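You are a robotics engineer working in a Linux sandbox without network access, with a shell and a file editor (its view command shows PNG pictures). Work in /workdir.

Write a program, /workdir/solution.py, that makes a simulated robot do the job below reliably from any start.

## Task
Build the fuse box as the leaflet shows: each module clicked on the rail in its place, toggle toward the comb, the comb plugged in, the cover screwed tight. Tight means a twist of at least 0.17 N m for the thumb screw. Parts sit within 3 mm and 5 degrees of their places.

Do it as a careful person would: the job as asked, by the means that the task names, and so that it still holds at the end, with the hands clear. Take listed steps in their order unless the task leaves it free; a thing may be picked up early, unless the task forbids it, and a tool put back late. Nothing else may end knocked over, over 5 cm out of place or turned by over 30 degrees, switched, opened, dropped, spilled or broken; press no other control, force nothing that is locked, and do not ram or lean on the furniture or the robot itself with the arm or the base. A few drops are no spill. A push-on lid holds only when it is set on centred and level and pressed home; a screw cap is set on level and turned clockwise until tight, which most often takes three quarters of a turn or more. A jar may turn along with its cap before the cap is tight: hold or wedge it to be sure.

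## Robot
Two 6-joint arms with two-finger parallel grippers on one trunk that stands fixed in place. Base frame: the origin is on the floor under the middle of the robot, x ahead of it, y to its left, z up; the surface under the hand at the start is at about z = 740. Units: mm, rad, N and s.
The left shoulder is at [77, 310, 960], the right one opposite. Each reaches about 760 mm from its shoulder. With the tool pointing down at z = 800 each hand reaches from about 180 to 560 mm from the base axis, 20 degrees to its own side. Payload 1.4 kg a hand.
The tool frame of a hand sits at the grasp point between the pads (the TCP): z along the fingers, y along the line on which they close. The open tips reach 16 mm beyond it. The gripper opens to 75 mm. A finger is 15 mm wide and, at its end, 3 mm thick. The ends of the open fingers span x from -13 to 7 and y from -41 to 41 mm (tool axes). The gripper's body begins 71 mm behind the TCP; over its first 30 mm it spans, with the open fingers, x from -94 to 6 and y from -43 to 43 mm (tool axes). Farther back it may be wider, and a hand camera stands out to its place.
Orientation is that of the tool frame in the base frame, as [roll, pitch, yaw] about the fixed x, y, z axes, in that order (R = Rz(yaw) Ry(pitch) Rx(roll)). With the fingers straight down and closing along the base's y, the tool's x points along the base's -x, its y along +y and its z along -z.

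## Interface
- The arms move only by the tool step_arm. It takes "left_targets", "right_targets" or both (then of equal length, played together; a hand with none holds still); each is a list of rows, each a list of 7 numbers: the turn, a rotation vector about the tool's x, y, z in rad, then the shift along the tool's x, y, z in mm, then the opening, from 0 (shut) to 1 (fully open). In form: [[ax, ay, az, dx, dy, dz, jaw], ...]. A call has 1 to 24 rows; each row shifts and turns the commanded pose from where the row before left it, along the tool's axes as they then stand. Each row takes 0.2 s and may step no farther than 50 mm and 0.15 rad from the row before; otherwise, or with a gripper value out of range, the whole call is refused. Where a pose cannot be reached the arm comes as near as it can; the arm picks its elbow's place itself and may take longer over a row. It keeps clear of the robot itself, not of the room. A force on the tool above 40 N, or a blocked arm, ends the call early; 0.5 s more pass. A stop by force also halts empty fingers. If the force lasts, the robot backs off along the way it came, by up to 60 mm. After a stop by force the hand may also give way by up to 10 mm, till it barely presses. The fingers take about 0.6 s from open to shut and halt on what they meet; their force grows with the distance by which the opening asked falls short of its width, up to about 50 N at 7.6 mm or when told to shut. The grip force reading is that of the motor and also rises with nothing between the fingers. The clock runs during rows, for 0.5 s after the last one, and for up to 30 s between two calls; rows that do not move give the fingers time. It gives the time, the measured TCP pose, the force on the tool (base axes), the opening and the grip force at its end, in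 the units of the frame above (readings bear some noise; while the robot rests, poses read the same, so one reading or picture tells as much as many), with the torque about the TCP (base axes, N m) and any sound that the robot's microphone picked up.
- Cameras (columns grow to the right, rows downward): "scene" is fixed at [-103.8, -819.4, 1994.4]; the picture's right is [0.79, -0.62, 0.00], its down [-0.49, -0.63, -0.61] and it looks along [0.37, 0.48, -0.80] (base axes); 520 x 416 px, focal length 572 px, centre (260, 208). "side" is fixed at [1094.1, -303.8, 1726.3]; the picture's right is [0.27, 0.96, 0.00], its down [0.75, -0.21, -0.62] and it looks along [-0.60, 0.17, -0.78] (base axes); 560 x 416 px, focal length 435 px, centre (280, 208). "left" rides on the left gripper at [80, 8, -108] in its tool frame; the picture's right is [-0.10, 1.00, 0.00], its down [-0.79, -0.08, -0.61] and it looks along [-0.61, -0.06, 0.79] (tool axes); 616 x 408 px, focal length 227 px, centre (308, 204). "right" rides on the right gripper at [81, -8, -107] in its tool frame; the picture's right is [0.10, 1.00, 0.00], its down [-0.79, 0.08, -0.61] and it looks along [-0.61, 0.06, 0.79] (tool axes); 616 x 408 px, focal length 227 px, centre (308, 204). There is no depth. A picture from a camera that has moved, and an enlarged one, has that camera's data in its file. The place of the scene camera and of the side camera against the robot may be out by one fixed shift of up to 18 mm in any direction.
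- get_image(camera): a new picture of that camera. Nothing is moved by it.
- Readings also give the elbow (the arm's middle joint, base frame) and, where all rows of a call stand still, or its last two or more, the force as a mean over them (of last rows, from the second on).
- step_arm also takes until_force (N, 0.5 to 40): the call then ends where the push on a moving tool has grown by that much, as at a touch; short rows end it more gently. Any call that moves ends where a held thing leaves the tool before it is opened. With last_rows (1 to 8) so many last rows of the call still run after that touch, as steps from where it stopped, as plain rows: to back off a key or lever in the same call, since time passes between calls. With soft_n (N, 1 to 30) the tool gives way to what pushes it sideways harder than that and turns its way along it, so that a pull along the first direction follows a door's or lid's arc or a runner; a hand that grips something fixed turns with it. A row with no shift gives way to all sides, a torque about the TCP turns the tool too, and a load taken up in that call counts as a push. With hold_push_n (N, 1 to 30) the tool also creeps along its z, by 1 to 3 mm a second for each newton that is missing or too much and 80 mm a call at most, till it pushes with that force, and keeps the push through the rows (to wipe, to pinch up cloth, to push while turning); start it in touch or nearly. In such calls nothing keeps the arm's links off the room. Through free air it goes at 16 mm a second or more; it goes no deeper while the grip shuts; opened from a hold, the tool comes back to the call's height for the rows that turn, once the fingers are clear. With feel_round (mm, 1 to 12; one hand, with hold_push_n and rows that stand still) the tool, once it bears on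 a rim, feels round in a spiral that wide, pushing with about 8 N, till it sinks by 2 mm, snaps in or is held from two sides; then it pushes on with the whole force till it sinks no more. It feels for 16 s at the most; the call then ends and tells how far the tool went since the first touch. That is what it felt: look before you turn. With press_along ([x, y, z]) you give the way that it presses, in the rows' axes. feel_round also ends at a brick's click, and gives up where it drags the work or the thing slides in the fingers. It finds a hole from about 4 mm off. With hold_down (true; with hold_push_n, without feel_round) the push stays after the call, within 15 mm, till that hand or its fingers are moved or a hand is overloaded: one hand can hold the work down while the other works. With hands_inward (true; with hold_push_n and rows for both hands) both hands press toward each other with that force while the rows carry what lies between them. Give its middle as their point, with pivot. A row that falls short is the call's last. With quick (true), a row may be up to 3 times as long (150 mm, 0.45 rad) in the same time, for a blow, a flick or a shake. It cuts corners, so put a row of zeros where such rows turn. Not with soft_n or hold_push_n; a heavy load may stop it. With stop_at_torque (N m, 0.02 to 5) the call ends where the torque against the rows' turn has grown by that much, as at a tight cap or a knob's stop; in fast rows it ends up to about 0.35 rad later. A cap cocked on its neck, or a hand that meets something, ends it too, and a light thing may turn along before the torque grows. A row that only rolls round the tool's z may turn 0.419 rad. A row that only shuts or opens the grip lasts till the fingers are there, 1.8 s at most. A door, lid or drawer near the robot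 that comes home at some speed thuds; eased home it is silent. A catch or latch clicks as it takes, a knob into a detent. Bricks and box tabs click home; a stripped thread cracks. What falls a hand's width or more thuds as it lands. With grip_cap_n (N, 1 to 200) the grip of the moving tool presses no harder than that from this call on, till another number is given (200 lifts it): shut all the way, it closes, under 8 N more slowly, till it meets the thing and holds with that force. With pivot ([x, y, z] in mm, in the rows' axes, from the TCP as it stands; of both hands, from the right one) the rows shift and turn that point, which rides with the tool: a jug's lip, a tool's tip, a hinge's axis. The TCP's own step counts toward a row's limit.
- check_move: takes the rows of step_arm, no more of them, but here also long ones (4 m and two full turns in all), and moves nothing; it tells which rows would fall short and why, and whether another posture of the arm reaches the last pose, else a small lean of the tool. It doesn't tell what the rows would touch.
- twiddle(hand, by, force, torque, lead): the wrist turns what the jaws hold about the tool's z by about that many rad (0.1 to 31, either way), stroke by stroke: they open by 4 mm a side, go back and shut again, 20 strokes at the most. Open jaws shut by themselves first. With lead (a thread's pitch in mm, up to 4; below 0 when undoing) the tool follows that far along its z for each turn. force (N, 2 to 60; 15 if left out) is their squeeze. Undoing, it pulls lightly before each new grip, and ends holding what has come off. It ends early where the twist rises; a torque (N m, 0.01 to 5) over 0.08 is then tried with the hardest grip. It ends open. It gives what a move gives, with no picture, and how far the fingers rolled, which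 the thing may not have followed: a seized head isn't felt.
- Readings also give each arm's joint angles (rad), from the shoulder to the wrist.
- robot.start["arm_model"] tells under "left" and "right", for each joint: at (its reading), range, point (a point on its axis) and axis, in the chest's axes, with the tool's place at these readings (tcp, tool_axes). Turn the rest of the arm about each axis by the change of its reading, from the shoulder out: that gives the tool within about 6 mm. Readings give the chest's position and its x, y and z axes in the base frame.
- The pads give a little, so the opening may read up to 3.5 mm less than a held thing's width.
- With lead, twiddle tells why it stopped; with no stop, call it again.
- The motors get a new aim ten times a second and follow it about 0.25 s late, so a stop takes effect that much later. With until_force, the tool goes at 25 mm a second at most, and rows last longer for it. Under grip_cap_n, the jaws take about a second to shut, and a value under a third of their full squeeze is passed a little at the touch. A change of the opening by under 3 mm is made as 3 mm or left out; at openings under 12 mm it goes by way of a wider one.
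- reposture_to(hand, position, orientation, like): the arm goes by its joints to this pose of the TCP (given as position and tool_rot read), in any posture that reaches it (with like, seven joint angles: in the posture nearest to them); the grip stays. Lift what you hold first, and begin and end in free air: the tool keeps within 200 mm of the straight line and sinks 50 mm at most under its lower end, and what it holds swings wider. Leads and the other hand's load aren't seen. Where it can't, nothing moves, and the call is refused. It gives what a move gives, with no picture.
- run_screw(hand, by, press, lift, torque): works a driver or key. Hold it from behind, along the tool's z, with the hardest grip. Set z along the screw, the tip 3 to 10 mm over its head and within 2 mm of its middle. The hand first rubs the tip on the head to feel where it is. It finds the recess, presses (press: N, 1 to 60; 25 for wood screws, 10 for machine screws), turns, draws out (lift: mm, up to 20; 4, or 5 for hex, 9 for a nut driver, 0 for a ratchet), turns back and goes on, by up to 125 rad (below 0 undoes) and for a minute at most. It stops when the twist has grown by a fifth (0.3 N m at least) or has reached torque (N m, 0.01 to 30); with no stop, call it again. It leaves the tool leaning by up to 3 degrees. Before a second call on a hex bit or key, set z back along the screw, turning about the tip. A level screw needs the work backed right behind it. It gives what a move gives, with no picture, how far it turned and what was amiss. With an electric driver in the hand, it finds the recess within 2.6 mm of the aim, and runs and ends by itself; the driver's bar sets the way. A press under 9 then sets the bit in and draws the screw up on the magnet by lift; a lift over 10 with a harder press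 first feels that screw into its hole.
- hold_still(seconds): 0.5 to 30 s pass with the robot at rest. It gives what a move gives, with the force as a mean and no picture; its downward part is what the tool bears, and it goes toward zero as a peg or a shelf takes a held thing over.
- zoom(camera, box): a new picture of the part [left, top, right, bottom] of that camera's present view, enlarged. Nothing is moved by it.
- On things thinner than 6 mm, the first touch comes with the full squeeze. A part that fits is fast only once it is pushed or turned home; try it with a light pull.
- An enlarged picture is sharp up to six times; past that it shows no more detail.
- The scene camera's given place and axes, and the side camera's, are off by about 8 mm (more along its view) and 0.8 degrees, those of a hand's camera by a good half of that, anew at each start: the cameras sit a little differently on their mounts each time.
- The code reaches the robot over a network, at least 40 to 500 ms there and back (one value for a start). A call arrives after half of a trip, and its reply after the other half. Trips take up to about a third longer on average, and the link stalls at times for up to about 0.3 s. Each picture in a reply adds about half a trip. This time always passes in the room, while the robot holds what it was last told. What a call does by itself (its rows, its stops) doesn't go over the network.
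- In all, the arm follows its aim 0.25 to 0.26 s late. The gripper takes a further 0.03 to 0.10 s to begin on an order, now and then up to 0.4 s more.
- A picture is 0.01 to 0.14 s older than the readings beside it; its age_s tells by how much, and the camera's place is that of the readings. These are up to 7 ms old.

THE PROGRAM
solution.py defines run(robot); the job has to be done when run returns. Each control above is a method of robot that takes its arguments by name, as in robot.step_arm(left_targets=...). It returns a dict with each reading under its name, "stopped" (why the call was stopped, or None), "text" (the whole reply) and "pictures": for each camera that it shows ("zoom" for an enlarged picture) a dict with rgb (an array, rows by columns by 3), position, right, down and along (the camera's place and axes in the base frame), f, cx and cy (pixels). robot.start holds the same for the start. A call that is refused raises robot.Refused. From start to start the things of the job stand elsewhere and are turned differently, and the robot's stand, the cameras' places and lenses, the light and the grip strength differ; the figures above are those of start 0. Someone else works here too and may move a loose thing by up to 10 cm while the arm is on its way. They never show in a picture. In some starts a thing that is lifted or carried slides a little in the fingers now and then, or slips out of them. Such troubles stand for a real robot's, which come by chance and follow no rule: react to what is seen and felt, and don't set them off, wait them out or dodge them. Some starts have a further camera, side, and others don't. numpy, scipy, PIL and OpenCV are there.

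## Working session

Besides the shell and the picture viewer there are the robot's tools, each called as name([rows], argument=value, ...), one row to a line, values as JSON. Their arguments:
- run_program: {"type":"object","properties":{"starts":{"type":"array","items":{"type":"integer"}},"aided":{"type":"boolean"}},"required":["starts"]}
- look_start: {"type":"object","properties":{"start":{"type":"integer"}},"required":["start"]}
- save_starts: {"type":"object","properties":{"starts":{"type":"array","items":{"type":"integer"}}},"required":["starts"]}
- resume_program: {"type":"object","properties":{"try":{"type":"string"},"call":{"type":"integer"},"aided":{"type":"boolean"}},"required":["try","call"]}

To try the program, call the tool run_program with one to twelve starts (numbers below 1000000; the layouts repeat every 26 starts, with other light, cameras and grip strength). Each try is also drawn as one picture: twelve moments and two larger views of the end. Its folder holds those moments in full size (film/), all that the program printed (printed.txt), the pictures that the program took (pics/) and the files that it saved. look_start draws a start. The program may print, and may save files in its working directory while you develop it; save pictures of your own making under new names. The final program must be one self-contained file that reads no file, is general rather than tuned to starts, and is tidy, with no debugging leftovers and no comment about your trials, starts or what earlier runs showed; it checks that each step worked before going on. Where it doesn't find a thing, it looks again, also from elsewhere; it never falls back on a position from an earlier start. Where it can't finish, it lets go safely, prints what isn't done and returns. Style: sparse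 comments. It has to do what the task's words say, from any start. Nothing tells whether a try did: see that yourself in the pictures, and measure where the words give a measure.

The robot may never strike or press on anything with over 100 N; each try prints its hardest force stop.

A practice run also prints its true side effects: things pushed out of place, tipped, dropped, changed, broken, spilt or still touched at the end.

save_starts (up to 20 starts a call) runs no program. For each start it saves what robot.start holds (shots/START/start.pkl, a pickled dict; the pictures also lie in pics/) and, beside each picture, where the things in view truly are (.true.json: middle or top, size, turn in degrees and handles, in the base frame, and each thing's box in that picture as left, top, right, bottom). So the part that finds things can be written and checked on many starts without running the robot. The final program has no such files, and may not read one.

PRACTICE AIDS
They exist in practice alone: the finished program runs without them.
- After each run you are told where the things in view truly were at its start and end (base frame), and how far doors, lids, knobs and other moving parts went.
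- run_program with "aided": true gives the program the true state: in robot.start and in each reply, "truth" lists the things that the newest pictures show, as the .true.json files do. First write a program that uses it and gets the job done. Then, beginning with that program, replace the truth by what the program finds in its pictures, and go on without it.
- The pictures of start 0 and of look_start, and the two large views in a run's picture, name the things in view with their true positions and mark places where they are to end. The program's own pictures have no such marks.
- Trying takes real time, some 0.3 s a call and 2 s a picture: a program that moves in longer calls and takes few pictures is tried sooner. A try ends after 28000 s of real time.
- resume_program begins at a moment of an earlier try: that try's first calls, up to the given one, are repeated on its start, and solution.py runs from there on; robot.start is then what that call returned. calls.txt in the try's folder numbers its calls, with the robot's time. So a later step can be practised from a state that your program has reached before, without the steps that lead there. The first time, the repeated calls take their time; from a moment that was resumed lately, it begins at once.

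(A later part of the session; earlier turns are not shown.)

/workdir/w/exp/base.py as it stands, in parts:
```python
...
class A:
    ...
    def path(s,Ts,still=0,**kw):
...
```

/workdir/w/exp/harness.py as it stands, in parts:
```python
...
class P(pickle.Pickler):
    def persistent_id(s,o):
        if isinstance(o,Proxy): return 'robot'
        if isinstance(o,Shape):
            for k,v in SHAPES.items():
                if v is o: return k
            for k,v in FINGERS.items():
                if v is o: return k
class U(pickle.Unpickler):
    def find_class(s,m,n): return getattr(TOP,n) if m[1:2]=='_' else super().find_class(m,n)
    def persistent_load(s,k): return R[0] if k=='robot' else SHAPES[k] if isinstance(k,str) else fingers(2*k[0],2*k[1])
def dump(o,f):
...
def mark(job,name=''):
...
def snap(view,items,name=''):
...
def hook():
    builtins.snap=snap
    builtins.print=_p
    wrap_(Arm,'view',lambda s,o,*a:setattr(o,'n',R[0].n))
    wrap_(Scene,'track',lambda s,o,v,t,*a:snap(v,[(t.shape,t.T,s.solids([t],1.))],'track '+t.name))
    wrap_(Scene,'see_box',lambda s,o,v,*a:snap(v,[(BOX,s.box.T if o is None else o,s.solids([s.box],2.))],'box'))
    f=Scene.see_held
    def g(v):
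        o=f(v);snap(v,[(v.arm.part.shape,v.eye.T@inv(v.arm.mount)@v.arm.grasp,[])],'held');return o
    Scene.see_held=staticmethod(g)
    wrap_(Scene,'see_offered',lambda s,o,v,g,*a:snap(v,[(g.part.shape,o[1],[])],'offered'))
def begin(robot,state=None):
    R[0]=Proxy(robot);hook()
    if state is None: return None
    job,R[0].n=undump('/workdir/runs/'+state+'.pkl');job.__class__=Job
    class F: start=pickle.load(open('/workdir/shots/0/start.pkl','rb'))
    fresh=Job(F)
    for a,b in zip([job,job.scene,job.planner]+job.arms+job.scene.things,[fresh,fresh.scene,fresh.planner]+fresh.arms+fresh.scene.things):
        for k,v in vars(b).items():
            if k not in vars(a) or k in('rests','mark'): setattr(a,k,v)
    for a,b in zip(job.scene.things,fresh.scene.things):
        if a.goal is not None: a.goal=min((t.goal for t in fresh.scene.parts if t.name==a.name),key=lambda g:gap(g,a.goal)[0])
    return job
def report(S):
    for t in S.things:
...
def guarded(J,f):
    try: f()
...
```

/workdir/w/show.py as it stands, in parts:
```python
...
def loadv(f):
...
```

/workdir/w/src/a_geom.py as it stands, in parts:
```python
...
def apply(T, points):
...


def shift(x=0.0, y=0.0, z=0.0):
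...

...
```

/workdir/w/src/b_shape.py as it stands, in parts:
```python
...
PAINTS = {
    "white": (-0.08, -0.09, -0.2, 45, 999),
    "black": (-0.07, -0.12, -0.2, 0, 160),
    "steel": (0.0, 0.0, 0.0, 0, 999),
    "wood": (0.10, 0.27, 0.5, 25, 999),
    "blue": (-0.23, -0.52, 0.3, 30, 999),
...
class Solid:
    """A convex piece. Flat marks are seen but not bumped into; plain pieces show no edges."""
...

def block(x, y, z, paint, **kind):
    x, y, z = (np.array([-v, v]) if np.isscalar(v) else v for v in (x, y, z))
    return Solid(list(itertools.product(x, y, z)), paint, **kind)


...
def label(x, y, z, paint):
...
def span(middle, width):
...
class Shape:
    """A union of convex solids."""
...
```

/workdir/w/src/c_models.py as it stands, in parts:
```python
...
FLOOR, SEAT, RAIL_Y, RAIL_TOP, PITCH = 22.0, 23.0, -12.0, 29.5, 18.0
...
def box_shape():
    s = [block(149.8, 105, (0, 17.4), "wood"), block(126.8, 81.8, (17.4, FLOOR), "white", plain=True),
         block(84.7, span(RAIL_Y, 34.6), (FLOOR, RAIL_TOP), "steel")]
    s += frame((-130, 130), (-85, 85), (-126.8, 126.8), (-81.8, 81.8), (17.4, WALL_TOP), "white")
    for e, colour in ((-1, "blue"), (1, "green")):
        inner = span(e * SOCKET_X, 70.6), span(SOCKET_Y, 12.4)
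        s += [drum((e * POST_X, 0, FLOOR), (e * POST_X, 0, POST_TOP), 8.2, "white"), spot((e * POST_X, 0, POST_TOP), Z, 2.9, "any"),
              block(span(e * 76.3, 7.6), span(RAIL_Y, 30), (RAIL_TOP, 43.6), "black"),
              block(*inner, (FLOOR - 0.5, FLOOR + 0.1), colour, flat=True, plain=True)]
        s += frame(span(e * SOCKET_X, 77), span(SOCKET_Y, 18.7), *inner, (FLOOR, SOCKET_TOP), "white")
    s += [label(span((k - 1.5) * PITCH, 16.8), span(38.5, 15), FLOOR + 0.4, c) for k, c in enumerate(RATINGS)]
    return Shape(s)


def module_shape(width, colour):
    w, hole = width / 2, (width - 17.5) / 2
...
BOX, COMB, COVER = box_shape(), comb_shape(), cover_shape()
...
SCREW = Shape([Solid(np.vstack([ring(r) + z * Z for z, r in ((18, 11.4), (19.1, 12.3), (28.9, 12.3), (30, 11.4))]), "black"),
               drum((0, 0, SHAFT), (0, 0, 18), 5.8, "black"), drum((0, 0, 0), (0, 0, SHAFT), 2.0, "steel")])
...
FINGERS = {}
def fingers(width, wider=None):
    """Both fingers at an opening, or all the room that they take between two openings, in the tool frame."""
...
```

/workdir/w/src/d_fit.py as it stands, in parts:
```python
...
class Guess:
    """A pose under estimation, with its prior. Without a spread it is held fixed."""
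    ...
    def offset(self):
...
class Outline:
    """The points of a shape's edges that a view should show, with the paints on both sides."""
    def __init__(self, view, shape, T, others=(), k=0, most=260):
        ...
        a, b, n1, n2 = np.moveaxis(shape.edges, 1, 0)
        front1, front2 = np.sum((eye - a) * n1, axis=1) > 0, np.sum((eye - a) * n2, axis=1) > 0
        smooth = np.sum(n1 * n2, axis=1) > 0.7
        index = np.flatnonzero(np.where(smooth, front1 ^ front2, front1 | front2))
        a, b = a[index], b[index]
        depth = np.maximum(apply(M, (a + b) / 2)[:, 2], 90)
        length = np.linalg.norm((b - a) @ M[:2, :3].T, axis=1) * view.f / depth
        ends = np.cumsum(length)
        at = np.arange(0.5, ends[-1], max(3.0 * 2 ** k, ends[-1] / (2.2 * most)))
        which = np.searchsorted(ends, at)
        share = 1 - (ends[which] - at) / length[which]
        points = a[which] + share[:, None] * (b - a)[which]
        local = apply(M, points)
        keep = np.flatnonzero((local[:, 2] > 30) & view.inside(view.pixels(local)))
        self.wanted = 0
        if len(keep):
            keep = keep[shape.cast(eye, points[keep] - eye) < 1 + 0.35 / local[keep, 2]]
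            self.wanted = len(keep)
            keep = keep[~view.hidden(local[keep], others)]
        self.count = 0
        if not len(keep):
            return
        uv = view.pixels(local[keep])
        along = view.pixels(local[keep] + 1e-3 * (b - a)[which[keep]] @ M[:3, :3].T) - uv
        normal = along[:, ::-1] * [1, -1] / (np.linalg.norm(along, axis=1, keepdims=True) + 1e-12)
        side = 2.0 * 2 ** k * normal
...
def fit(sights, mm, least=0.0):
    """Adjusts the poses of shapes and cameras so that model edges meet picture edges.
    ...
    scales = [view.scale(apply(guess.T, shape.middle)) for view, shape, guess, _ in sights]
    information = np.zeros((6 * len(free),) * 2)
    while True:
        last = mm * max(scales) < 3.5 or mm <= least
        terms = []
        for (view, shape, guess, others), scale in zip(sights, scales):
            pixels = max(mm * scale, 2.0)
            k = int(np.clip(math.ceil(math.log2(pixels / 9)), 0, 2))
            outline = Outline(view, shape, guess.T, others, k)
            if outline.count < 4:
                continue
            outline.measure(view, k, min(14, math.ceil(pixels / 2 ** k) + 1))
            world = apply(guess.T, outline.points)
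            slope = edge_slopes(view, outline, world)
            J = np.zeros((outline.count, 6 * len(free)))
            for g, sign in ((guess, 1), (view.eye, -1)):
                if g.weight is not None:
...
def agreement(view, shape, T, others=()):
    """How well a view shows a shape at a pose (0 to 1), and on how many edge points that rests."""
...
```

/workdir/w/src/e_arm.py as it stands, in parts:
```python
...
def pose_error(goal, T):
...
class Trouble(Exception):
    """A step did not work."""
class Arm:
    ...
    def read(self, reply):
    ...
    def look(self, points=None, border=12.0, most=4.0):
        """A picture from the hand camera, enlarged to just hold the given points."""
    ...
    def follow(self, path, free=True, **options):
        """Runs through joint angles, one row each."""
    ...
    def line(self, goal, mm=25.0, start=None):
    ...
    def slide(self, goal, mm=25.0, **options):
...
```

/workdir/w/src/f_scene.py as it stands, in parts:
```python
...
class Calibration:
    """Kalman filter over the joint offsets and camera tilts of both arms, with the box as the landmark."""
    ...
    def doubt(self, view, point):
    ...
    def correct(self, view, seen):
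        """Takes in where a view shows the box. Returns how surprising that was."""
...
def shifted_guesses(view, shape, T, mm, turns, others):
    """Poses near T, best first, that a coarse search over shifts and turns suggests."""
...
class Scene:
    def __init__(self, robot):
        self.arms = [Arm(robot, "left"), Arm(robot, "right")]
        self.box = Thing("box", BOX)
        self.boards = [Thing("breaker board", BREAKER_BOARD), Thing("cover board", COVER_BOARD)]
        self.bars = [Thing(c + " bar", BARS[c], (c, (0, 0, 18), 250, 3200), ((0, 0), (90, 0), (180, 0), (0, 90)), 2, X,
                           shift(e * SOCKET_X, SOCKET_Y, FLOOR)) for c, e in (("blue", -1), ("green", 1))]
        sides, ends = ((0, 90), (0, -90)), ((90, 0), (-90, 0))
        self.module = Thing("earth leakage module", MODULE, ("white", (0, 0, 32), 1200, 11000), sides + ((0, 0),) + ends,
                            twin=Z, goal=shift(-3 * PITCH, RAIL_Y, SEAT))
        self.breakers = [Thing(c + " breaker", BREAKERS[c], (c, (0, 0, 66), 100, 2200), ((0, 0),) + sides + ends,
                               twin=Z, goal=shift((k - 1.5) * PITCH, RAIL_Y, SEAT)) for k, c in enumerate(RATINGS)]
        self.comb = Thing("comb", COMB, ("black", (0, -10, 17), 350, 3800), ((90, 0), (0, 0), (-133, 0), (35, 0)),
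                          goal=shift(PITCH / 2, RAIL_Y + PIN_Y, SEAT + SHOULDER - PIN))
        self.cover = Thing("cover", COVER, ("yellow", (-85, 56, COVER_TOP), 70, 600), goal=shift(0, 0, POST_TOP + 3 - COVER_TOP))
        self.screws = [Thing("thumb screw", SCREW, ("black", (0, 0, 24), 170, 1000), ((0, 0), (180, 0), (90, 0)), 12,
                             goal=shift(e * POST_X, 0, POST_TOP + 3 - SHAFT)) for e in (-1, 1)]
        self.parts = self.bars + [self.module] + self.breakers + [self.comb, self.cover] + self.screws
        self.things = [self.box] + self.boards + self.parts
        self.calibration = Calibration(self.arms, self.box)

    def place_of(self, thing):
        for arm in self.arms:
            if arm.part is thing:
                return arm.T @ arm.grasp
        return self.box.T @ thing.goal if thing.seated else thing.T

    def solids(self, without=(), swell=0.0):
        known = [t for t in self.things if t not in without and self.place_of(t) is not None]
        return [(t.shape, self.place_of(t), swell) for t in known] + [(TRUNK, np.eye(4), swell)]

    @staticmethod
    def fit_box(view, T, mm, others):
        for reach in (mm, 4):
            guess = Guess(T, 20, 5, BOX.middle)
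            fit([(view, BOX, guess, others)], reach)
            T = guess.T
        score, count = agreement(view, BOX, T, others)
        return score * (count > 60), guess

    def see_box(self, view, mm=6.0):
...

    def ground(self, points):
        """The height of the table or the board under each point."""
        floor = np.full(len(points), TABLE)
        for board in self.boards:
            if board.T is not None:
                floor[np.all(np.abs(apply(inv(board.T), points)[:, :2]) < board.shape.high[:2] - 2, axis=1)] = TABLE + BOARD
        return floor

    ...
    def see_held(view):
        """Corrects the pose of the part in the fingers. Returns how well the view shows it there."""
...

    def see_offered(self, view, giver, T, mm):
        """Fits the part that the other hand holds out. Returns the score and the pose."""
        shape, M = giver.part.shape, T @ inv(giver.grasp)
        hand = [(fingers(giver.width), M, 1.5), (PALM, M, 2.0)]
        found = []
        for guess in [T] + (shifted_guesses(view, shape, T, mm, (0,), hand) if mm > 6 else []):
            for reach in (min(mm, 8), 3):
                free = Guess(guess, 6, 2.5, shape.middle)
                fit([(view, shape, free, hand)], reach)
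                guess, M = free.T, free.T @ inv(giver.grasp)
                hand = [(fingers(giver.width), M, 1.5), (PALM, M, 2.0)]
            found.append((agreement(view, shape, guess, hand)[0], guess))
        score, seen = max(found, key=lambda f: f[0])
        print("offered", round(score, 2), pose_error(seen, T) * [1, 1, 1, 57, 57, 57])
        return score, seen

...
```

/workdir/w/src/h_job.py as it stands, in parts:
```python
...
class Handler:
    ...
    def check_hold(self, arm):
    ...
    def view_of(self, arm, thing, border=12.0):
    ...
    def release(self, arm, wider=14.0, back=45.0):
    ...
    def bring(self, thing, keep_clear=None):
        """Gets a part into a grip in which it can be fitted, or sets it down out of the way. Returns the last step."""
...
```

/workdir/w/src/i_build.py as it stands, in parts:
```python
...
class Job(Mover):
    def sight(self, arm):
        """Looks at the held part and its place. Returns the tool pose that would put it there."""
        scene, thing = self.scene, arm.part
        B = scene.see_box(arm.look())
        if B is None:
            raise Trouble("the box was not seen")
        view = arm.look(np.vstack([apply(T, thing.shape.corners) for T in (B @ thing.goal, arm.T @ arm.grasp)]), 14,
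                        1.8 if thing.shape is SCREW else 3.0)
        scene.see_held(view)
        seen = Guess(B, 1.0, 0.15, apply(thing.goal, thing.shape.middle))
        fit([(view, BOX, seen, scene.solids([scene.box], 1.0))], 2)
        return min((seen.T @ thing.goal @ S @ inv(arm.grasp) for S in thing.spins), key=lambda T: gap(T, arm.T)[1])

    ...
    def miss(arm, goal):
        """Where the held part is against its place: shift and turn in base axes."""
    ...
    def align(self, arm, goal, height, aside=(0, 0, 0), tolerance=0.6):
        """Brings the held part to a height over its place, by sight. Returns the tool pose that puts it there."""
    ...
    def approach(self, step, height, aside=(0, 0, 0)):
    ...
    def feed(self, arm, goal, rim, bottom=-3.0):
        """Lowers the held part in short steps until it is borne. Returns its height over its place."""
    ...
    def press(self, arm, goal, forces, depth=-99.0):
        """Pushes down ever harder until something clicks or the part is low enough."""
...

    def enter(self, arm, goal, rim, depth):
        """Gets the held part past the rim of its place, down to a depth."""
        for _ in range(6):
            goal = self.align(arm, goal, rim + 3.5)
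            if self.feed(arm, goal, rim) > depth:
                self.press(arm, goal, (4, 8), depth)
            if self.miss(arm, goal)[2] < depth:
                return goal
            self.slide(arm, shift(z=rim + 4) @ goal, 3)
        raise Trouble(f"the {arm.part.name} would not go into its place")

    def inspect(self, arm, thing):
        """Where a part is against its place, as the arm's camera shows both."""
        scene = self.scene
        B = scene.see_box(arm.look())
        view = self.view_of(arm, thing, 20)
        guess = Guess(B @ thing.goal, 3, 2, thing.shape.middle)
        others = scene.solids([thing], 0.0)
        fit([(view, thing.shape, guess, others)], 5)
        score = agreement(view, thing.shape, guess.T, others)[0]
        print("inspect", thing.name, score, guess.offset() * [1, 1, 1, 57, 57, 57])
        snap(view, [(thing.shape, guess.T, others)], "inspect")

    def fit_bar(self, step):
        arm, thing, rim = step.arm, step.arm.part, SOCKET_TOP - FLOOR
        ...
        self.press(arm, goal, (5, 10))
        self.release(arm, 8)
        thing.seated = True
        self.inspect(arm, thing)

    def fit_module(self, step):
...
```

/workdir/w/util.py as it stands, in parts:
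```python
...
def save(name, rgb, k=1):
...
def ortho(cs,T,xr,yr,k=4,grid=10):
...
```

View /workdir/w/o.png

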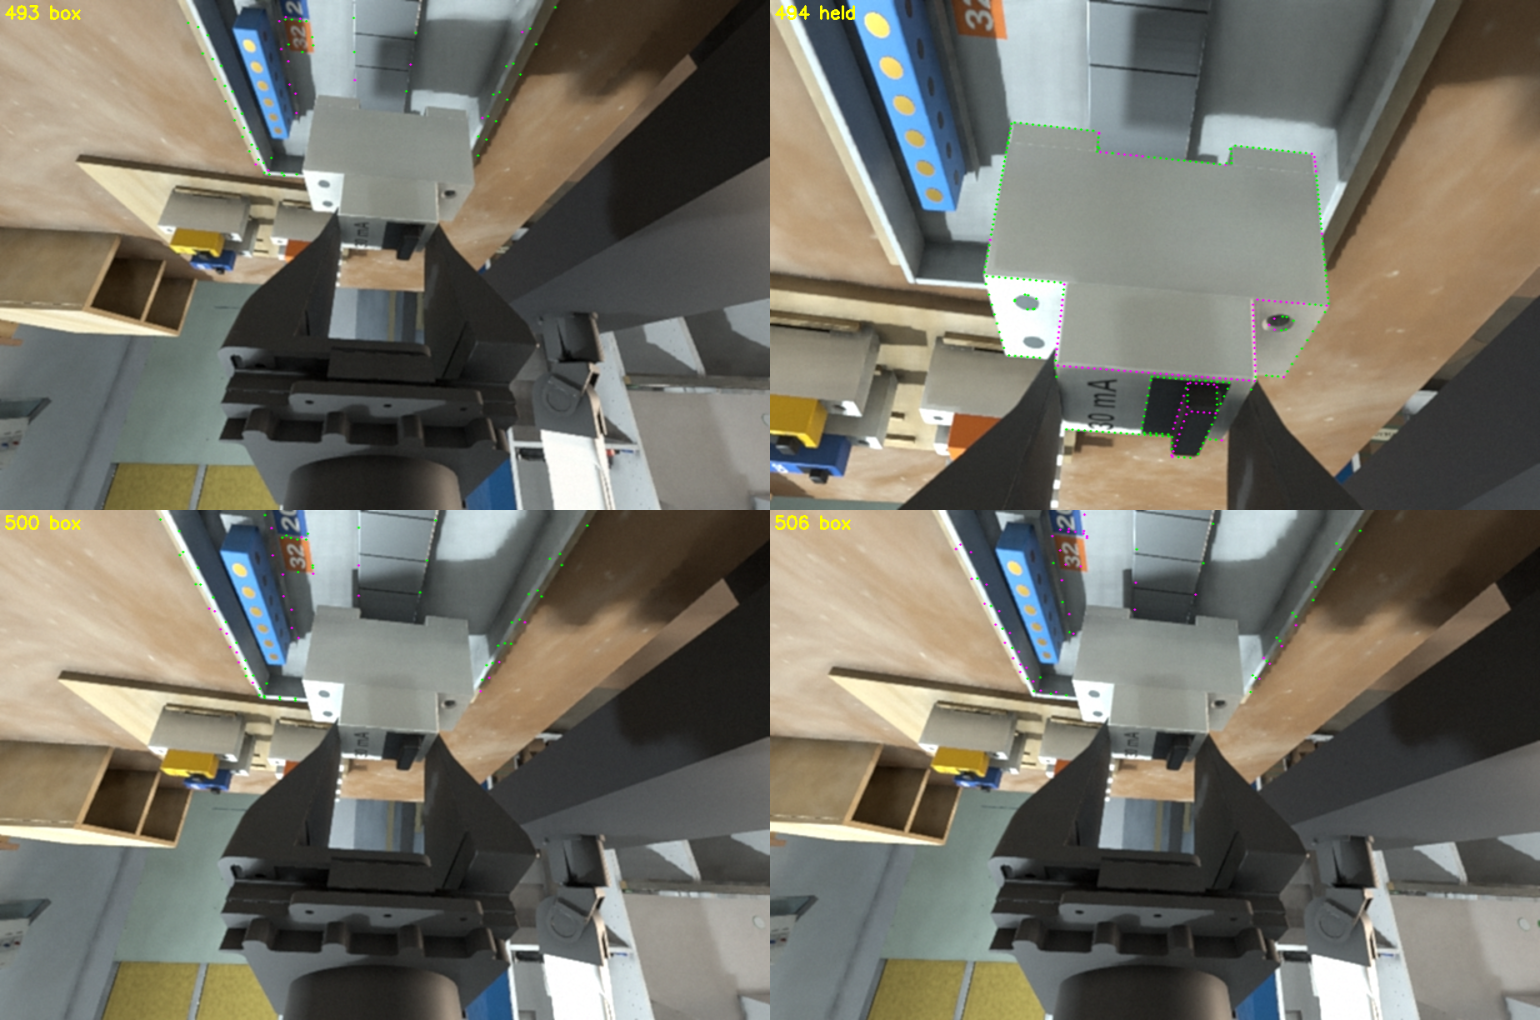

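```bash
cd /workdir/w/src; python - <<'E'
import re
def sub(f,a,b,n=1):
    s=open(f).read(); assert s.count(a)>=1,(f,a); open(f,'w').write(s.replace(a,b) if n==0 else s.replace(a,b,n))
sub('d_fit.py','''        at = np.arange(0.5, ends[-1], max(3.0 * 2 ** k, ends[-1] / (2.2 * most)))
''','''        at = np.arange(0.5, ends[-1], max(3.0 * 2 ** k, ends[-1] / (30 * most)))
''')
sub('d_fit.py','''        self.wanted = 0
        if len(keep):
            keep = keep[shape''','''        self.wanted = 0
        if len(keep):
            keep = keep[np.linspace(0, len(keep) - 1, min(len(keep), int(2.2 * most))).astype(int)]
            keep = keep[shape''')
sub('d_fit.py','outline = Outline(view, shape, guess.T, others, k)','outline = Outline(view, shape, guess.T, others, k, 260 + 4 * len(shape.solids))')
sub('b_shape.py','''

def block(x, y, z, paint''','''
    def moved(self, T):
        return Solid(apply(T, self.corners), list(PAINTS)[self.paint], self.flat, self.plain)


def block(x, y, z, paint''')
E
cat > /workdir/w/exp/ed.py <<'E'
def sub(f,a,b,n=1):
    f='/workdir/w/src/'+f if '/' not in f else f
    s=open(f).read(); assert s.count(a)>=1,(f,a)
    assert n==0 or s.count(a)==1,('many',f,a)
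    open(f,'w').write(s.replace(a,b))
def between(f,a,b,new):
    f='/workdir/w/src/'+f if '/' not in f else f
    s=open(f).read(); i=s.index(a); j=s.index(b,i+1) if b else len(s)
    open(f,'w').write(s[:i]+new+s[j:])
E
cd /workdir/w; cat > exp/v1.py <<'E'
import sys;sys.path[:0]=['/workdir/w']
from show import *
from util import *
v,items,_=loadv('/workdir/runs/025_start0/v/0494_held.pkl')
v2,it2,_=loadv('/workdir/runs/025_start0/v/0493_box.pkl')
B=it2[0][1];oth=it2[0][2]
g=Guess(B,3,1,BOX.middle);fit([(v,BOX,g,oth)],3);print(g.offset())
c=dict(rgb=v.rgb,position=v.eye.T[:3,3],right=v.eye.T[:3,0],down=v.eye.T[:3,1],along=v.eye.T[:3,2],f=v.f,cx=v.c[0]+.5,cy=v.c[1]+.5)
o=ortho([c],g.T@shift(z=RAIL_TOP),(-90,20),(-50,70),7)
save('o.png',o)
E
python exp/v1.py
```

```text
[-0.  -0.2 -0.1  0.  -0.   0. ]
```

View /workdir/w/o.png

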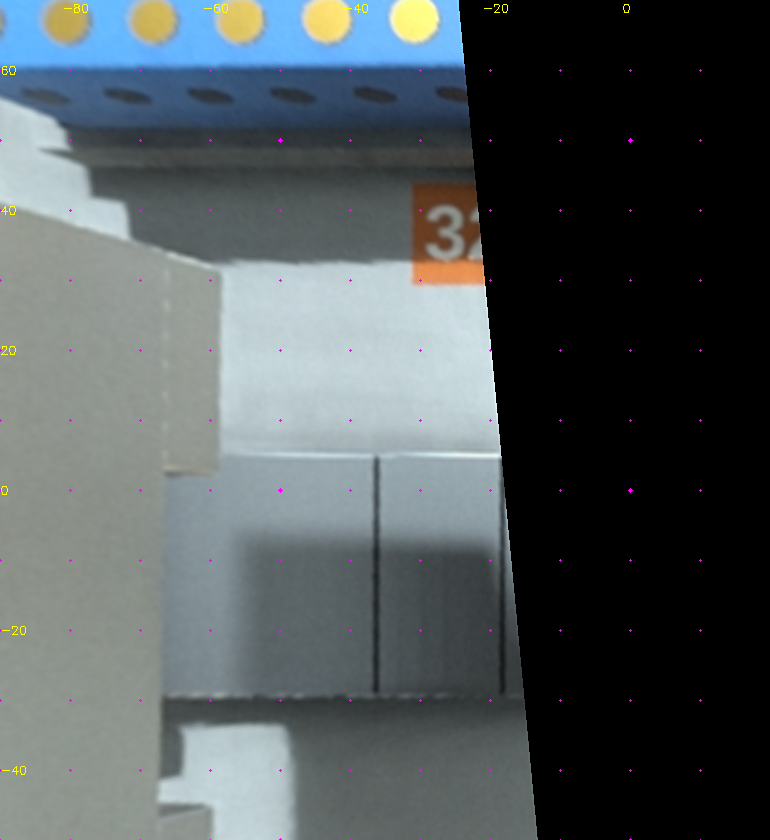

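```bash
cd /workdir/w/exp; python - <<'E'
from ed import *
sub('c_models.py','''    return Shape(s)


def module_shape''','''    s += [label(span(k * PITCH, 0.8), span(RAIL_Y, 33.6), RAIL_TOP, "black") for k in range(-2, 4)]
    return Shape(s)


def module_shape''')
between('f_scene.py','    @staticmethod\n    def fit_box','    def ground','''    def seat(self, thing, seated=True):
        """Counts a part as belonging to the box, by which the box is then seen too."""
        thing.seated = seated
        self.assembly = Shape(BOX.solids + [s.moved(t.goal) for t in self.parts if t.seated for s in t.shape.solids])

    def loose(self, swell, without=()):
        return self.solids([self.box, *without] + [t for t in self.parts if t.seated], swell)

    def fit_box(self, view, T, mm, others):
        for reach in (mm, 4):
            guess = Guess(T, 20, 5, BOX.middle)
            fit([(view, self.assembly, guess, others)], reach)
            T = guess.T
        score, count = agreement(view, self.assembly, T, others)
        return score * (count > 60), guess

    def see_box(self, view, mm=6.0):
        """Fits the box in a view and updates the calibration. Returns the box's pose as that view shows it."""
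        box, others = self.box, self.loose(2.0)
        best, seen = 0.0, None
        for mm in (max(mm, min(60, 2.5 * self.calibration.doubt(view, box.middle))), 45):
            tries = shifted_guesses(view, self.assembly, box.T, mm, (0, -4, 4), others)[:2] + [box.T] if mm > 9 else [box.T]
            best, seen = max([(best, seen)] + [self.fit_box(view, T, min(mm, 12), others) for T in tries], key=lambda f: f[0])
            if best > 0.47:
                break
        if best < 0.35:
            print("box not seen", best)
            return None
        relative = inv(view.eye.T) @ seen.T
        before = pose_error(seen.T, box.T)
        surprise = self.calibration.correct(view, seen)
        print("box", view.arm.name, round(best, 2), "off", before[:3], before[3:] * 1000, "surprise", round(surprise, 1))
        return view.eye.T @ relative

''')
sub('f_scene.py','''        self.calibration = Calibration(self.arms, self.box)
''','''        self.calibration = Calibration(self.arms, self.box)
        self.assembly = BOX
''')
sub('i_build.py','''        B = scene.see_box(arm.look())
        if B is None:
            raise Trouble("the box was not seen")
        view = arm.look(np.vstack([apply(T, thing.shape.corners) for T in (B @ thing.goal, arm.T @ arm.grasp)]), 14,
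                        1.8 if thing.shape is SCREW else 3.0)
        scene.see_held(view)
        seen = Guess(B, 1.0, 0.15, apply(thing.goal, thing.shape.middle))
        fit([(view, BOX, seen, scene.solids([scene.box], 1.0))], 2)
''','''        wide = arm.look()
        B = scene.see_box(wide)
        if B is None:
            raise Trouble("the box was not seen")
        view = arm.look(np.vstack([apply(T, thing.shape.corners) for T in (B @ thing.goal, arm.T @ arm.grasp)]), 14,
                        1.8 if thing.shape is SCREW else 3.0)
        scene.see_held(view)
        seen = Guess(scene.box.T, 2.0, 0.3, apply(thing.goal, thing.shape.middle))
        seen.T = B
        fit([(v, scene.assembly, seen, scene.loose(1.0)) for v in (wide, view)], 2)
        print("sight", pose_error(seen.T @ thing.goal, B @ thing.goal)[:3], pose_error(seen.T @ thing.goal, scene.box.T @ thing.goal)[:3],
              np.sqrt(seen.covariance.diagonal()[:3]) * 10)
        snap(view, [(scene.assembly, seen.T, scene.loose(1.0))], "sight")
''')
sub('i_build.py','        thing.seated = True\n','        self.scene.seat(thing)\n',0)
sub('/workdir/w/exp/harness.py',"[(BOX,s.box.T if o is None else o,s.solids([s.box],2.))]","[(s.assembly,s.box.T if o is None else o,s.loose(2.))]")
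sub('/workdir/w/exp/harness.py',"    return job\n","    job.scene.seat(job.scene.bars[0],job.scene.bars[0].seated)\n    return job\n")
sub('/workdir/w/exp/harness.py',"""            for k,v in FINGERS.items():
                if v is o: return k
""","""            for k,v in FINGERS.items():
                if v is o: return k
            if len(o.solids)>len(BOX.solids) and o.solids[0] is BOX.solids[0]: return ['ASM',[(s.corners.tolist(),s.paint,s.flat,s.plain) for s in o.solids[len(BOX.solids):]]]
""")
sub('/workdir/w/exp/harness.py',"def persistent_load(s,k): return ","def persistent_load(s,k): return Shape(BOX.solids+[Solid(c,list(PAINTS)[p],f,l) for c,p,f,l in k[1]]) if isinstance(k,list) else ")
E
cat > /workdir/solution.py <<'E'
import sys;sys.path[:0]=['/workdir/w/exp']
from harness import *
def run(robot):
    J=begin(robot,'025_start0/state488');S=J.scene
    def f():
        for th in [S.module]+S.breakers[:2]:
            st=J.bring(th);mark(J,'holding');J.fit_module(st);mark(J,th.name)
    guarded(J,f)
E
head -3 /workdir/runs/025_start0/calls.txt | cut -c1-150; tail -2 /workdir/runs/025_start0/calls.txt | cut -c1-150
```

```text
1 0.8 s step_arm
2 0.9 s zoom
3 2.2 s step_arm
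505 684.5 s step_arm
506 684.6 s get_image
```

resume_program(try="025_start0", call=488)

```text
start 0: the program ran to its end; ended at 872 s after 165 calls; force stops 0; side effects: none; picture: runs/026_start0/film.png
truly, at the start (base frame, mm): fuse box middle [613.0, -129.0, 785.0], turned -88.0 degrees; neutral bar middle [628.0, 413.0, 754.0], turned -138.0 degrees; earth bar middle [695.0, 91.0, 754.0], turned -92.0 degrees; busbar comb middle [425.0, -260.0, 756.0], turned -73.0 degrees; fuse box cover middle [596.0, -546.0, 785.0], turned -93.0 degrees; earth leakage module middle [581.0, 152.0, 766.0], turned -97.0 degrees; rail breaker middle [405.0, 229.0, 792.0], turned -97.0 degrees; rail breaker middle [422.0, 372.0, 792.0], turned -97.0 degrees; rail breaker middle [527.0, 263.0, 792.0], turned -97.0 degrees; rail breaker middle [521.0, 215.0, 792.0], turned -97.0 degrees; rail breaker middle [417.0, 324.0, 792.0], turned -97.0 degrees; rail breaker middle [411.0, 277.0, 792.0], turned -97.0 degrees; thumb screw middle [383.0, -149.0, 755.0], turned -94.0 degrees; thumb screw middle [314.0, -272.0, 755.0], turned 6.0 degrees; cover board middle [516.0, -450.0, 754.0], turned -93.0 degrees; breaker board middle [508.0, 289.0, 749.0], turned -97.0 degrees
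truly, at the end (base frame, mm): fuse box middle [338.0, 2.0, 785.0], turned -91.0 degrees; neutral bar middle [398.0, 46.0, 776.0], turned 89.0 degrees; earth bar middle [395.0, -45.0, 776.0], turned -91.0 degrees; busbar comb middle [294.0, -363.0, 749.0], turned 59.0 degrees; fuse box cover middle [596.0, -546.0, 785.0], turned -93.0 degrees; earth leakage module middle [328.0, 56.0, 803.0], turned -91.0 degrees; rail breaker middle [327.0, 29.0, 803.0], turned -92.0 degrees; rail breaker middle [326.0, 11.0, 803.0], turned -91.0 degrees; rail breaker middle [527.0, 263.0, 792.0], turned -97.0 degrees; rail breaker middle [521.0, 215.0, 792.0], turned -97.0 degrees; rail breaker middle [417.0, 324.0, 792.0], turned -97.0 degrees; rail breaker middle [411.0, 277.0, 792.0], turned -97.0 degrees; thumb screw middle [288.0, -465.0, 752.0], turned -11.0 degrees; thumb screw middle [314.0, -272.0, 755.0], turned 6.0 degrees; breaker board middle [508.0, 289.0, 749.0], turned -97.0 degrees; cover board middle [516.0, -450.0, 754.0], turned -93.0 degrees
lue breaker 0.59 [-1.6 -1.2 -0.2] z 750.0
[605] at grasp [-0.3 -0.1  0.6 -0.4  0.5  0.2]
[606] closed blue breaker 44.5 of 44.8
[609] held blue breaker 0.27 0.49 [ 0.5 -0.6 -0.5  0.4  0.9 -0.2]
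[609] reversal blue breaker -0.76
[609] chain blue breaker ['left 44.8 fit']
[609] == STATE holding
[613] held blue breaker 0.19 0.54 [-1.8  0.4  3.6 -0.3 -1.8  0.2]
[613] reversal blue breaker -0.96
[614] box left 0.53 off [1.6 1.3 0.6] [ 0.4 -0.6  0.6] surprise 0.8
[615] held blue breaker 0.54 0.58 [0. 0. 0. 0. 0. 0.]
[615] sight [ 0. -0. -0.] [1.3 0.9 0.5] [0.6 0.8 1.9]
[617] box left 0.56 off [ 0.6 -0.5  0.2] [-3.2  2.4  0.6] surprise 0.4
[618] held blue breaker 0.52 0.55 [0. 0. 0. 0. 0. 0.]
[618] sight [ 0.  -0.1 -0. ] [ 0.5 -0.4  0.1] [0.5 0.7 1.5]
[618] aligned 80 [ 0.4  1.3 -0.2  0.3  0.1  0.4]
[624] box left 0.55 off [-0.4 -0.2  0.5] [-1.   1.9 -1. ] surprise 0.4
[625] held blue breaker 0.4 0.43 [0. 0. 0. 0. 0. 0.]
[625] sight [-0.  0.  0.] [-0.3 -0.1  0.5] [0.4 0.6 1.1]
[625] aligned 25 [ 1.1 -0.5 -1.6  0.4  0.3  0.5]
[629] box left 0.54 off [-0.3  0.3  0.1] [-0.4  1.3  0.2] surprise 0.2
[630] held blue breaker 0.41 0.45 [0. 0. 0. 0. 0. 0.]
[630] sight [ 0.  -0.   0.1] [-0.2  0.2  0.2] [0.4 0.6 1.1]
[630] aligned 25 [ 0.5 -0.8  1.   0.3  0.3  0.1]
[632] box left 0.53 off [ 0.3 -0.  -0. ] [-1.4 -0.1 -0.5] surprise 0.2
[633] held blue breaker 0.27 0.3 [0. 0. 0. 0. 0. 0.]
[633] sight [ 0.  -0.   0.1] [ 0.2 -0.   0. ] [0.4 0.6 1. ]
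[633] aligned 10.0 [-0.4 -0.   1.4 -0.   0.1  0.1]
[634]   feed 9.35 [-0.4 -0.   8.5 -0.   0.1  0.1] [ 0.4 -0.8  2.2]
[635]   feed 7.35 [-0.5 -0.1  8.1 -0.1  0.1  0.1] [ 1.2 -3.   1. ]
[636]   feed 5.35 [-0.4 -0.1  3.3  0.   0.2  0.1] [-1.9  0.9  2.2]
[637]   feed 3.35 [-0.5 -0.1  1.8 -0.1  0.1  0.1] [ 5.1 -8.6 -1.7]
[638]   feed 1.35 [-0.3 -0.3  1.7 -0.1  0.   0.1] [ 4.2 -4.8  0.1]
[639]   feed -0.65 [-0.5 -0.1  1.1 -0.1  0.1  0.1] [-0.2 -0.6  4.8]
[640]   feed -2.65 [-0.4 -0.1  1.1 -0.1  0.1  0.1] [ 1.2 -1.1  6.3]
[641]   feed -4.65 [-0.5 -0.   0.9 -0.1  0.1  0.1] [ 1.4 -3.7  7.2]
[642]   press 8 [-1.1  0.1 -0.7 -0.   0.2  0.1] [ 1.7 -2.5 15.1]
[643]   press 13 [-1.6  0.1 -1.7 -0.   0.3  0.1] [ 1.1 -2.1 20.1]
[644]   press 18 [-2.7  1.  -3.3  0.1  0.6  0.1] [-0.6  0.3 24.6]
[645] heard: snap
[645]   press 23 [-4.8  3.2 -8.6  0.7  1.1  0.1] [-1.9  1.6 27.5]
[646] click True
[652] box left 0.55 off [-0.9 -0.3  0.1] [0.2 3.3 0.9] surprise 0.4
[653] inspect blue breaker 0.47 [ 0.1 -0.2  0.3  0.1 -0.1  0. ]
[653] == STATE blue breaker
```

```bash
cd /workdir; grep -E "aligned|feed|press|click|inspect|STATE|heard|held" runs/026_start0/printed.txt | head -64 | cut -c1-120; cd w; ls ../runs/026_start0/v | tail -8; python show.py 026 625 633 652 653
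```

```text
[488] == STATE holding
[492] held earth leakage module 0.57 0.6 [0. 0. 0. 0. 0. 0.]
[494] held earth leakage module 0.58 0.61 [0. 0. 0. 0. 0. 0.]
[501] held earth leakage module 0.59 0.63 [0. 0. 0. 0. 0. 0.]
[501] aligned 25 [-1.5 -1.5 -1.8 -0.   0.1  0.3]
[507] held earth leakage module 0.58 0.62 [0. 0. 0. 0. 0. 0.]
[507] aligned 25 [-1.2 -1.2 -1.4  0.   0.1  0.4]
[511] held earth leakage module 0.6 0.64 [0. 0. 0. 0. 0. 0.]
[511] aligned 25 [-0.4 -0.3 -1.   0.3 -0.1  0.4]
[518] held earth leakage module 0.57 0.6 [ 0.4 -0.2 -0.   0.5  0.4  0.3]
[518] aligned 10.0 [-1.7 -0.1  0.3 -0.5 -0.3 -0. ]
[521] held earth leakage module 0.62 0.66 [0. 0. 0. 0. 0. 0.]
[521] aligned 10.0 [-0.1 -0.5  0.6 -0.1 -0.3  0.4]
[522]   feed 8.59 [-0.8  0.6  8.2  0.2 -0.1  0.2] [0.8 1.2 2.3]
[523]   feed 6.59 [-0.6  0.9  7.8  0.2 -0.1  0.2] [-7.1 -7.8  0.1]
[524]   feed 4.59 [-0.8  0.6  7.   0.1 -0.   0.2] [-1.7 -1.2  3.1]
[525]   feed 2.59 [-0.9  0.6  6.7  0.1 -0.   0.2] [0.7 0.3 4.5]
[526]   feed 0.59 [-0.9  0.6  6.7  0.1 -0.   0.2] [-0.8 -2.   4.7]
[527]   press 4 [-1.1  0.3  4.8  0.1  0.   0.2] [-0.9 -1.6  9.7]
[528]   press 8 [-1.3 -0.3  3.6 -0.   0.   0.2] [-0.3 -1.9 14.9]
[530]   press 8 [-1.4 -0.4  2.6  0.   0.   0.1] [ 0.9 -0.8 15.4]
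[531]   press 13 [-1.5 -0.8  0.9  0.  -0.  -0.1] [ 0.1 -1.2 21.2]
[532] heard: snap
[532]   press 18 [-2.5 -2.6 -4.1 -0.2  0.  -0.2] [-1.6 -2.9 25.2]
[533] click True
[540] inspect earth leakage module 0.59 [ 0.3  0.4  0.7  1.  -0.   0.2]
[540] == STATE earth leakage module
[557] held orange breaker 0.29 0.55 [-0.1  0.2  0.  -0.3  0.8  0.1]
[557] == STATE holding
[560] held orange breaker 0.53 0.56 [0. 0. 0. 0. 0. 0.]
[562] held orange breaker 0.52 0.55 [0. 0. 0. 0. 0. 0.]
[566] held orange breaker 0.52 0.56 [0. 0. 0. 0. 0. 0.]
[566] aligned 80 [ 1.1 -0.5 -0.5 -0.2 -0.1  0.1]
[570] held orange breaker 0.43 0.47 [0. 0. 0. 0. 0. 0.]
[570] aligned 25 [ 0.4  0.2 -0.6  0.4  0.6  0.1]
[577] held orange breaker 0.25 0.28 [0. 0. 0. 0. 0. 0.]
[577] aligned 10.0 [-0.   0.3  0.5  0.5  0.2 -0.1]
[578]   feed 8.53 [ 0.1 -0.   5.6  0.1  0.  -0.1] [ 6.7 -7.3 -2.1]
[579]   feed 6.53 [-0.6  0.8  4.6  0.2  0.1 -0.1] [ 7.8 -9.  -1.8]
[580]   feed 4.53 [ 0.7 -0.8  4.3 -0.1 -0.2 -0.1] [ 1.  -0.8 -0.7]
[581]   feed 2.53 [-0.1  0.2  1.1 -0.1 -0.2 -0.1] [ 2.5 -3.7  0.8]
[582]   feed 0.53 [-0.2  0.3  1.1  0.  -0.1 -0.1] [-6.2  7.5  0.7]
[583]   feed -1.47 [ 0.1 -0.   0.9 -0.  -0.1 -0.1] [-4.1  4.2  3.8]
[584]   feed -3.47 [ 0.2 -0.2  0.6 -0.1 -0.2 -0.1] [ 1.2 -2.8  6.8]
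[585]   press 8 [-0.6  0.  -0.8 -0.1  0.  -0.1] [ 3.5 -3.7 16.1]
[586]   press 13 [-1.3  0.3 -1.8  0.   0.2 -0.1] [-0.1  0.  19.6]
[587] heard: snap
[587]   press 18 [-2.8  1.8 -4.5  0.2  0.4 -0.1] [ 1.2 -1.5 24.1]
[588] click True
[595] inspect orange breaker 0.63 [-0.  -0.2  0.5 -0.7 -0.  -0.2]
[595] == STATE orange breaker
[609] held blue breaker 0.27 0.49 [ 0.5 -0.6 -0.5  0.4  0.9 -0.2]
[609] == STATE holding
[613] held blue breaker 0.19 0.54 [-1.8  0.4  3.6 -0.3 -1.8  0.2]
[615] held blue breaker 0.54 0.58 [0. 0. 0. 0. 0. 0.]
[618] held blue breaker 0.52 0.55 [0. 0. 0. 0. 0. 0.]
[618] aligned 80 [ 0.4  1.3 -0.2  0.3  0.1  0.4]
[625] held blue breaker 0.4 0.43 [0. 0. 0. 0. 0. 0.]
[625] aligned 25 [ 1.1 -0.5 -1.6  0.4  0.3  0.5]
[630] held blue breaker 0.41 0.45 [0. 0. 0. 0. 0. 0.]
[630] aligned 25 [ 0.5 -0.8  1.   0.3  0.3  0.1]
[633] held blue breaker 0.27 0.3 [0. 0. 0. 0. 0. 0.]
[633] aligned 10.0 [-0.4 -0.   1.4 -0.   0.1  0.1]
[634]   feed 9.35 [-0.4 -0.   8.5 -0.   0.1  0.1] [ 0.4 -0.8  2.2]
0629_box.pkl
0630_held.pkl
0630_sight.pkl
0632_box.pkl
0633_held.pkl
0633_sight.pkl
0652_box.pkl
0653_inspect.pkl
```

View /workdir/w/o.png

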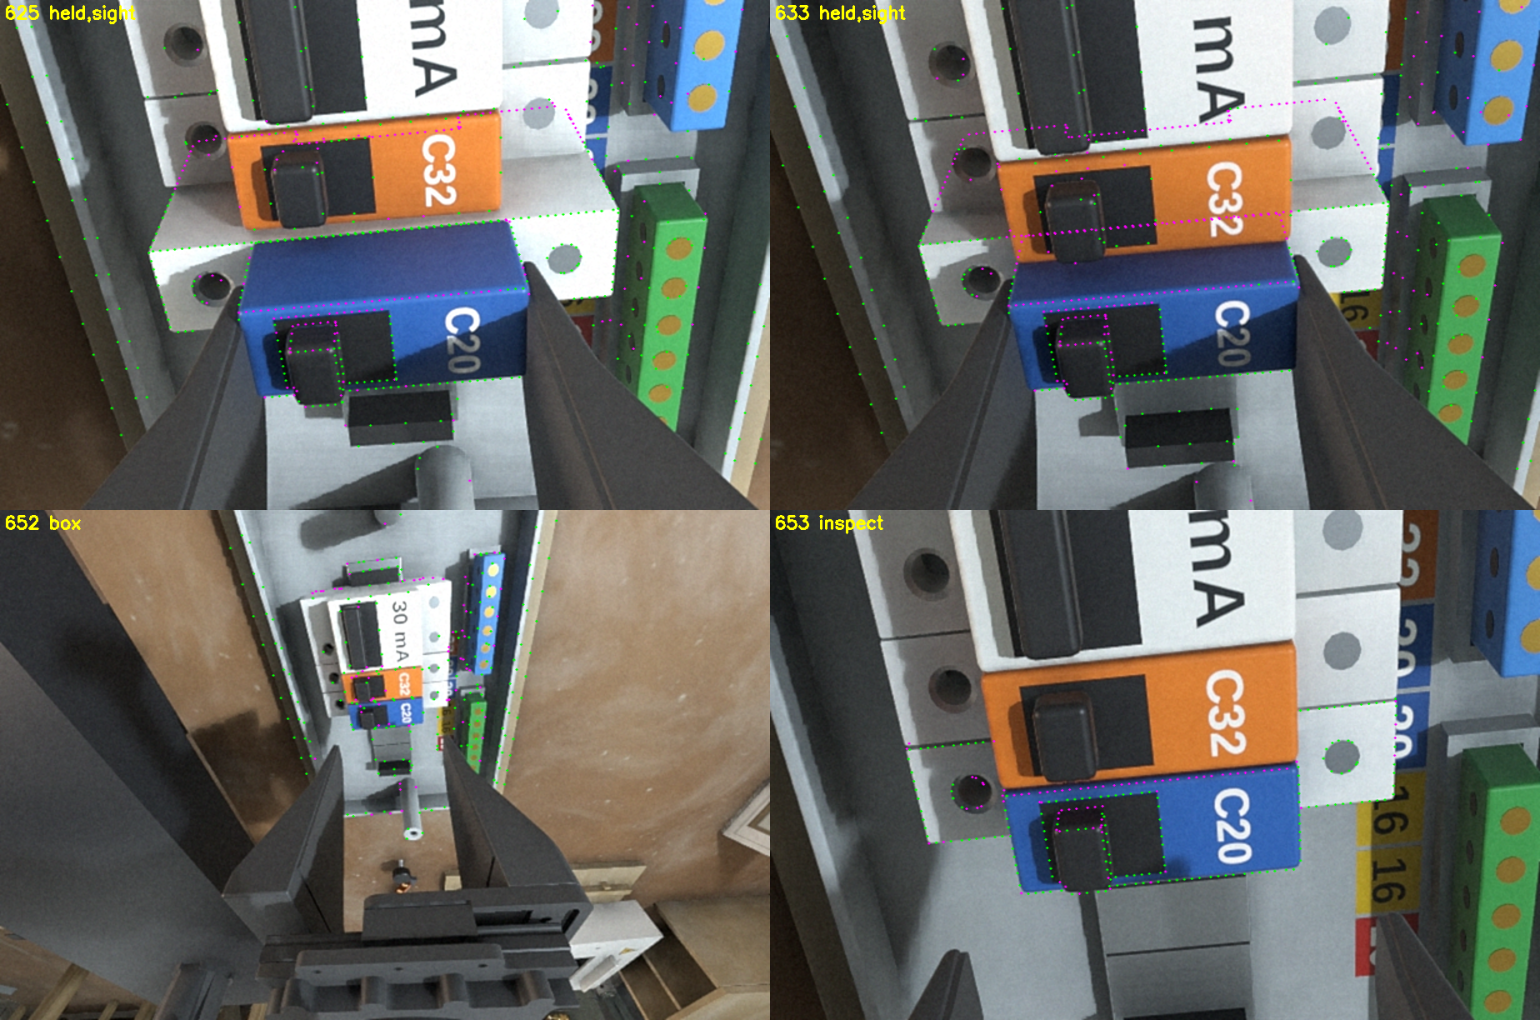

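```bash
cd /workdir/w/exp; python - <<'E'
from ed import *
between('f_scene.py','    @staticmethod\n    def see_held','    def see_offered','''    def see_held(self, view):
        """Corrects the pose of the part in the fingers. Returns how well the view shows it there."""
        arm = view.arm
        shape, own, others = arm.part.shape, copy.copy(view), [(self.assembly, inv(arm.T) @ self.box.T, 0.0)]
        own.eye = Guess(arm.mount)
        before = agreement(own, shape, arm.grasp, others)[0]
        found = [(before + 0.035, arm.grasp)]
        for mm in (3, 8):
            T = arm.grasp
            for reach in (mm, 2):
                guess = Guess(T, (mm, 0.7, mm), (1.5, 1.5 * mm, 1.5), apply(inv(T), (0, 0, 6)))
                fit([(own, shape, guess, others)], reach)
                T = guess.T
            found.append((agreement(own, shape, T, others)[0] - mm / 500, T))
        score, T = max(found, key=lambda f: f[0])
        print("held", arm.part.name, before, score, pose_error(T, arm.grasp) * [1, 1, 1, 57, 57, 57])
        if score > 0.28:
            arm.grasp = T
        return score

''')
sub('/workdir/w/exp/harness.py','''    def g(v):
        o=f(v);''','''    def g(s,v):
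        o=f(s,v);''')
sub('/workdir/w/exp/harness.py','staticmethod(g)','g')
between('i_build.py','    def enter','    def inspect','''    def wiggle(self, arm, goal, rim, depth, ways):
        """Moves a part that rests on the rim to and fro under a light push, until it sinks in."""
        for mm, way in itertools.product((0.0, 0.8, 1.6), ways):
            arm.follow(arm.line(shift(*mm * self.scene.box.T[:3, :3] @ way + (rim - 8) * Z) @ goal, 4), free=False)
            self.check_hold(arm)
            print("  wiggle", mm * way, self.miss(arm, goal) * [1, 1, 1, 57, 57, 57], arm.force)
            if self.miss(arm, goal)[2] < depth:
                return True
        return False

    def enter(self, arm, goal, rim, depth, ways=(Y, -Y, X, -X)):
        """Gets the held part past the rim of its place, down to a depth."""
        for _ in range(4):
            goal = self.align(arm, goal, rim + 3.5)
            if self.feed(arm, goal, rim) < depth or self.wiggle(arm, goal, rim, depth, ways):
                return goal
            self.press(arm, goal, (4, 8))
            goal = self.sight(arm)
            if self.miss(arm, goal)[2] < depth:
                return goal
            self.slide(arm, shift(z=rim + 4) @ goal, 3)
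        raise Trouble(f"the {arm.part.name} would not go into its place")

''')
open('/workdir/w/src/i_build.py','a').write('''
    def fit_comb(self, step):
        arm, thing = step.arm, step.arm.part
        goal = self.enter(arm, self.approach(step, PIN + 8), PIN, PIN - 2.5)
        print("click", self.press(arm, goal, (8, 13, 18, 23, 28, 33)))
        goal = self.sight(arm)
        print("comb at", self.miss(arm, goal) * [1, 1, 1, 57, 57, 57])
        self.release(arm, 8)
        self.scene.seat(thing)
        self.inspect(arm, thing)
''')
sub('i_build.py','''        B = scene.see_box(arm.look())
        view = self.view_of(arm, thing, 20)''','''        scene.seat(thing, False)
        thing.T = scene.box.T @ thing.goal
        B = scene.see_box(arm.look())
        scene.seat(thing)
        view = self.view_of(arm, thing, 20)''')
E
cat > /workdir/solution.py <<'E'
import sys;sys.path[:0]=['/workdir/w/exp']
from harness import *
def run(robot):
    J=begin(robot,'026_start0/state653');S=J.scene
    def f():
        for th in S.breakers[2:]:
            st=J.bring(th);mark(J,'holding');J.fit_module(st);mark(J,th.name)
        st=J.bring(S.comb);mark(J,'holding');J.fit_comb(st);mark(J,'comb')
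    guarded(J,f)
E
```

```text
(no output)
```

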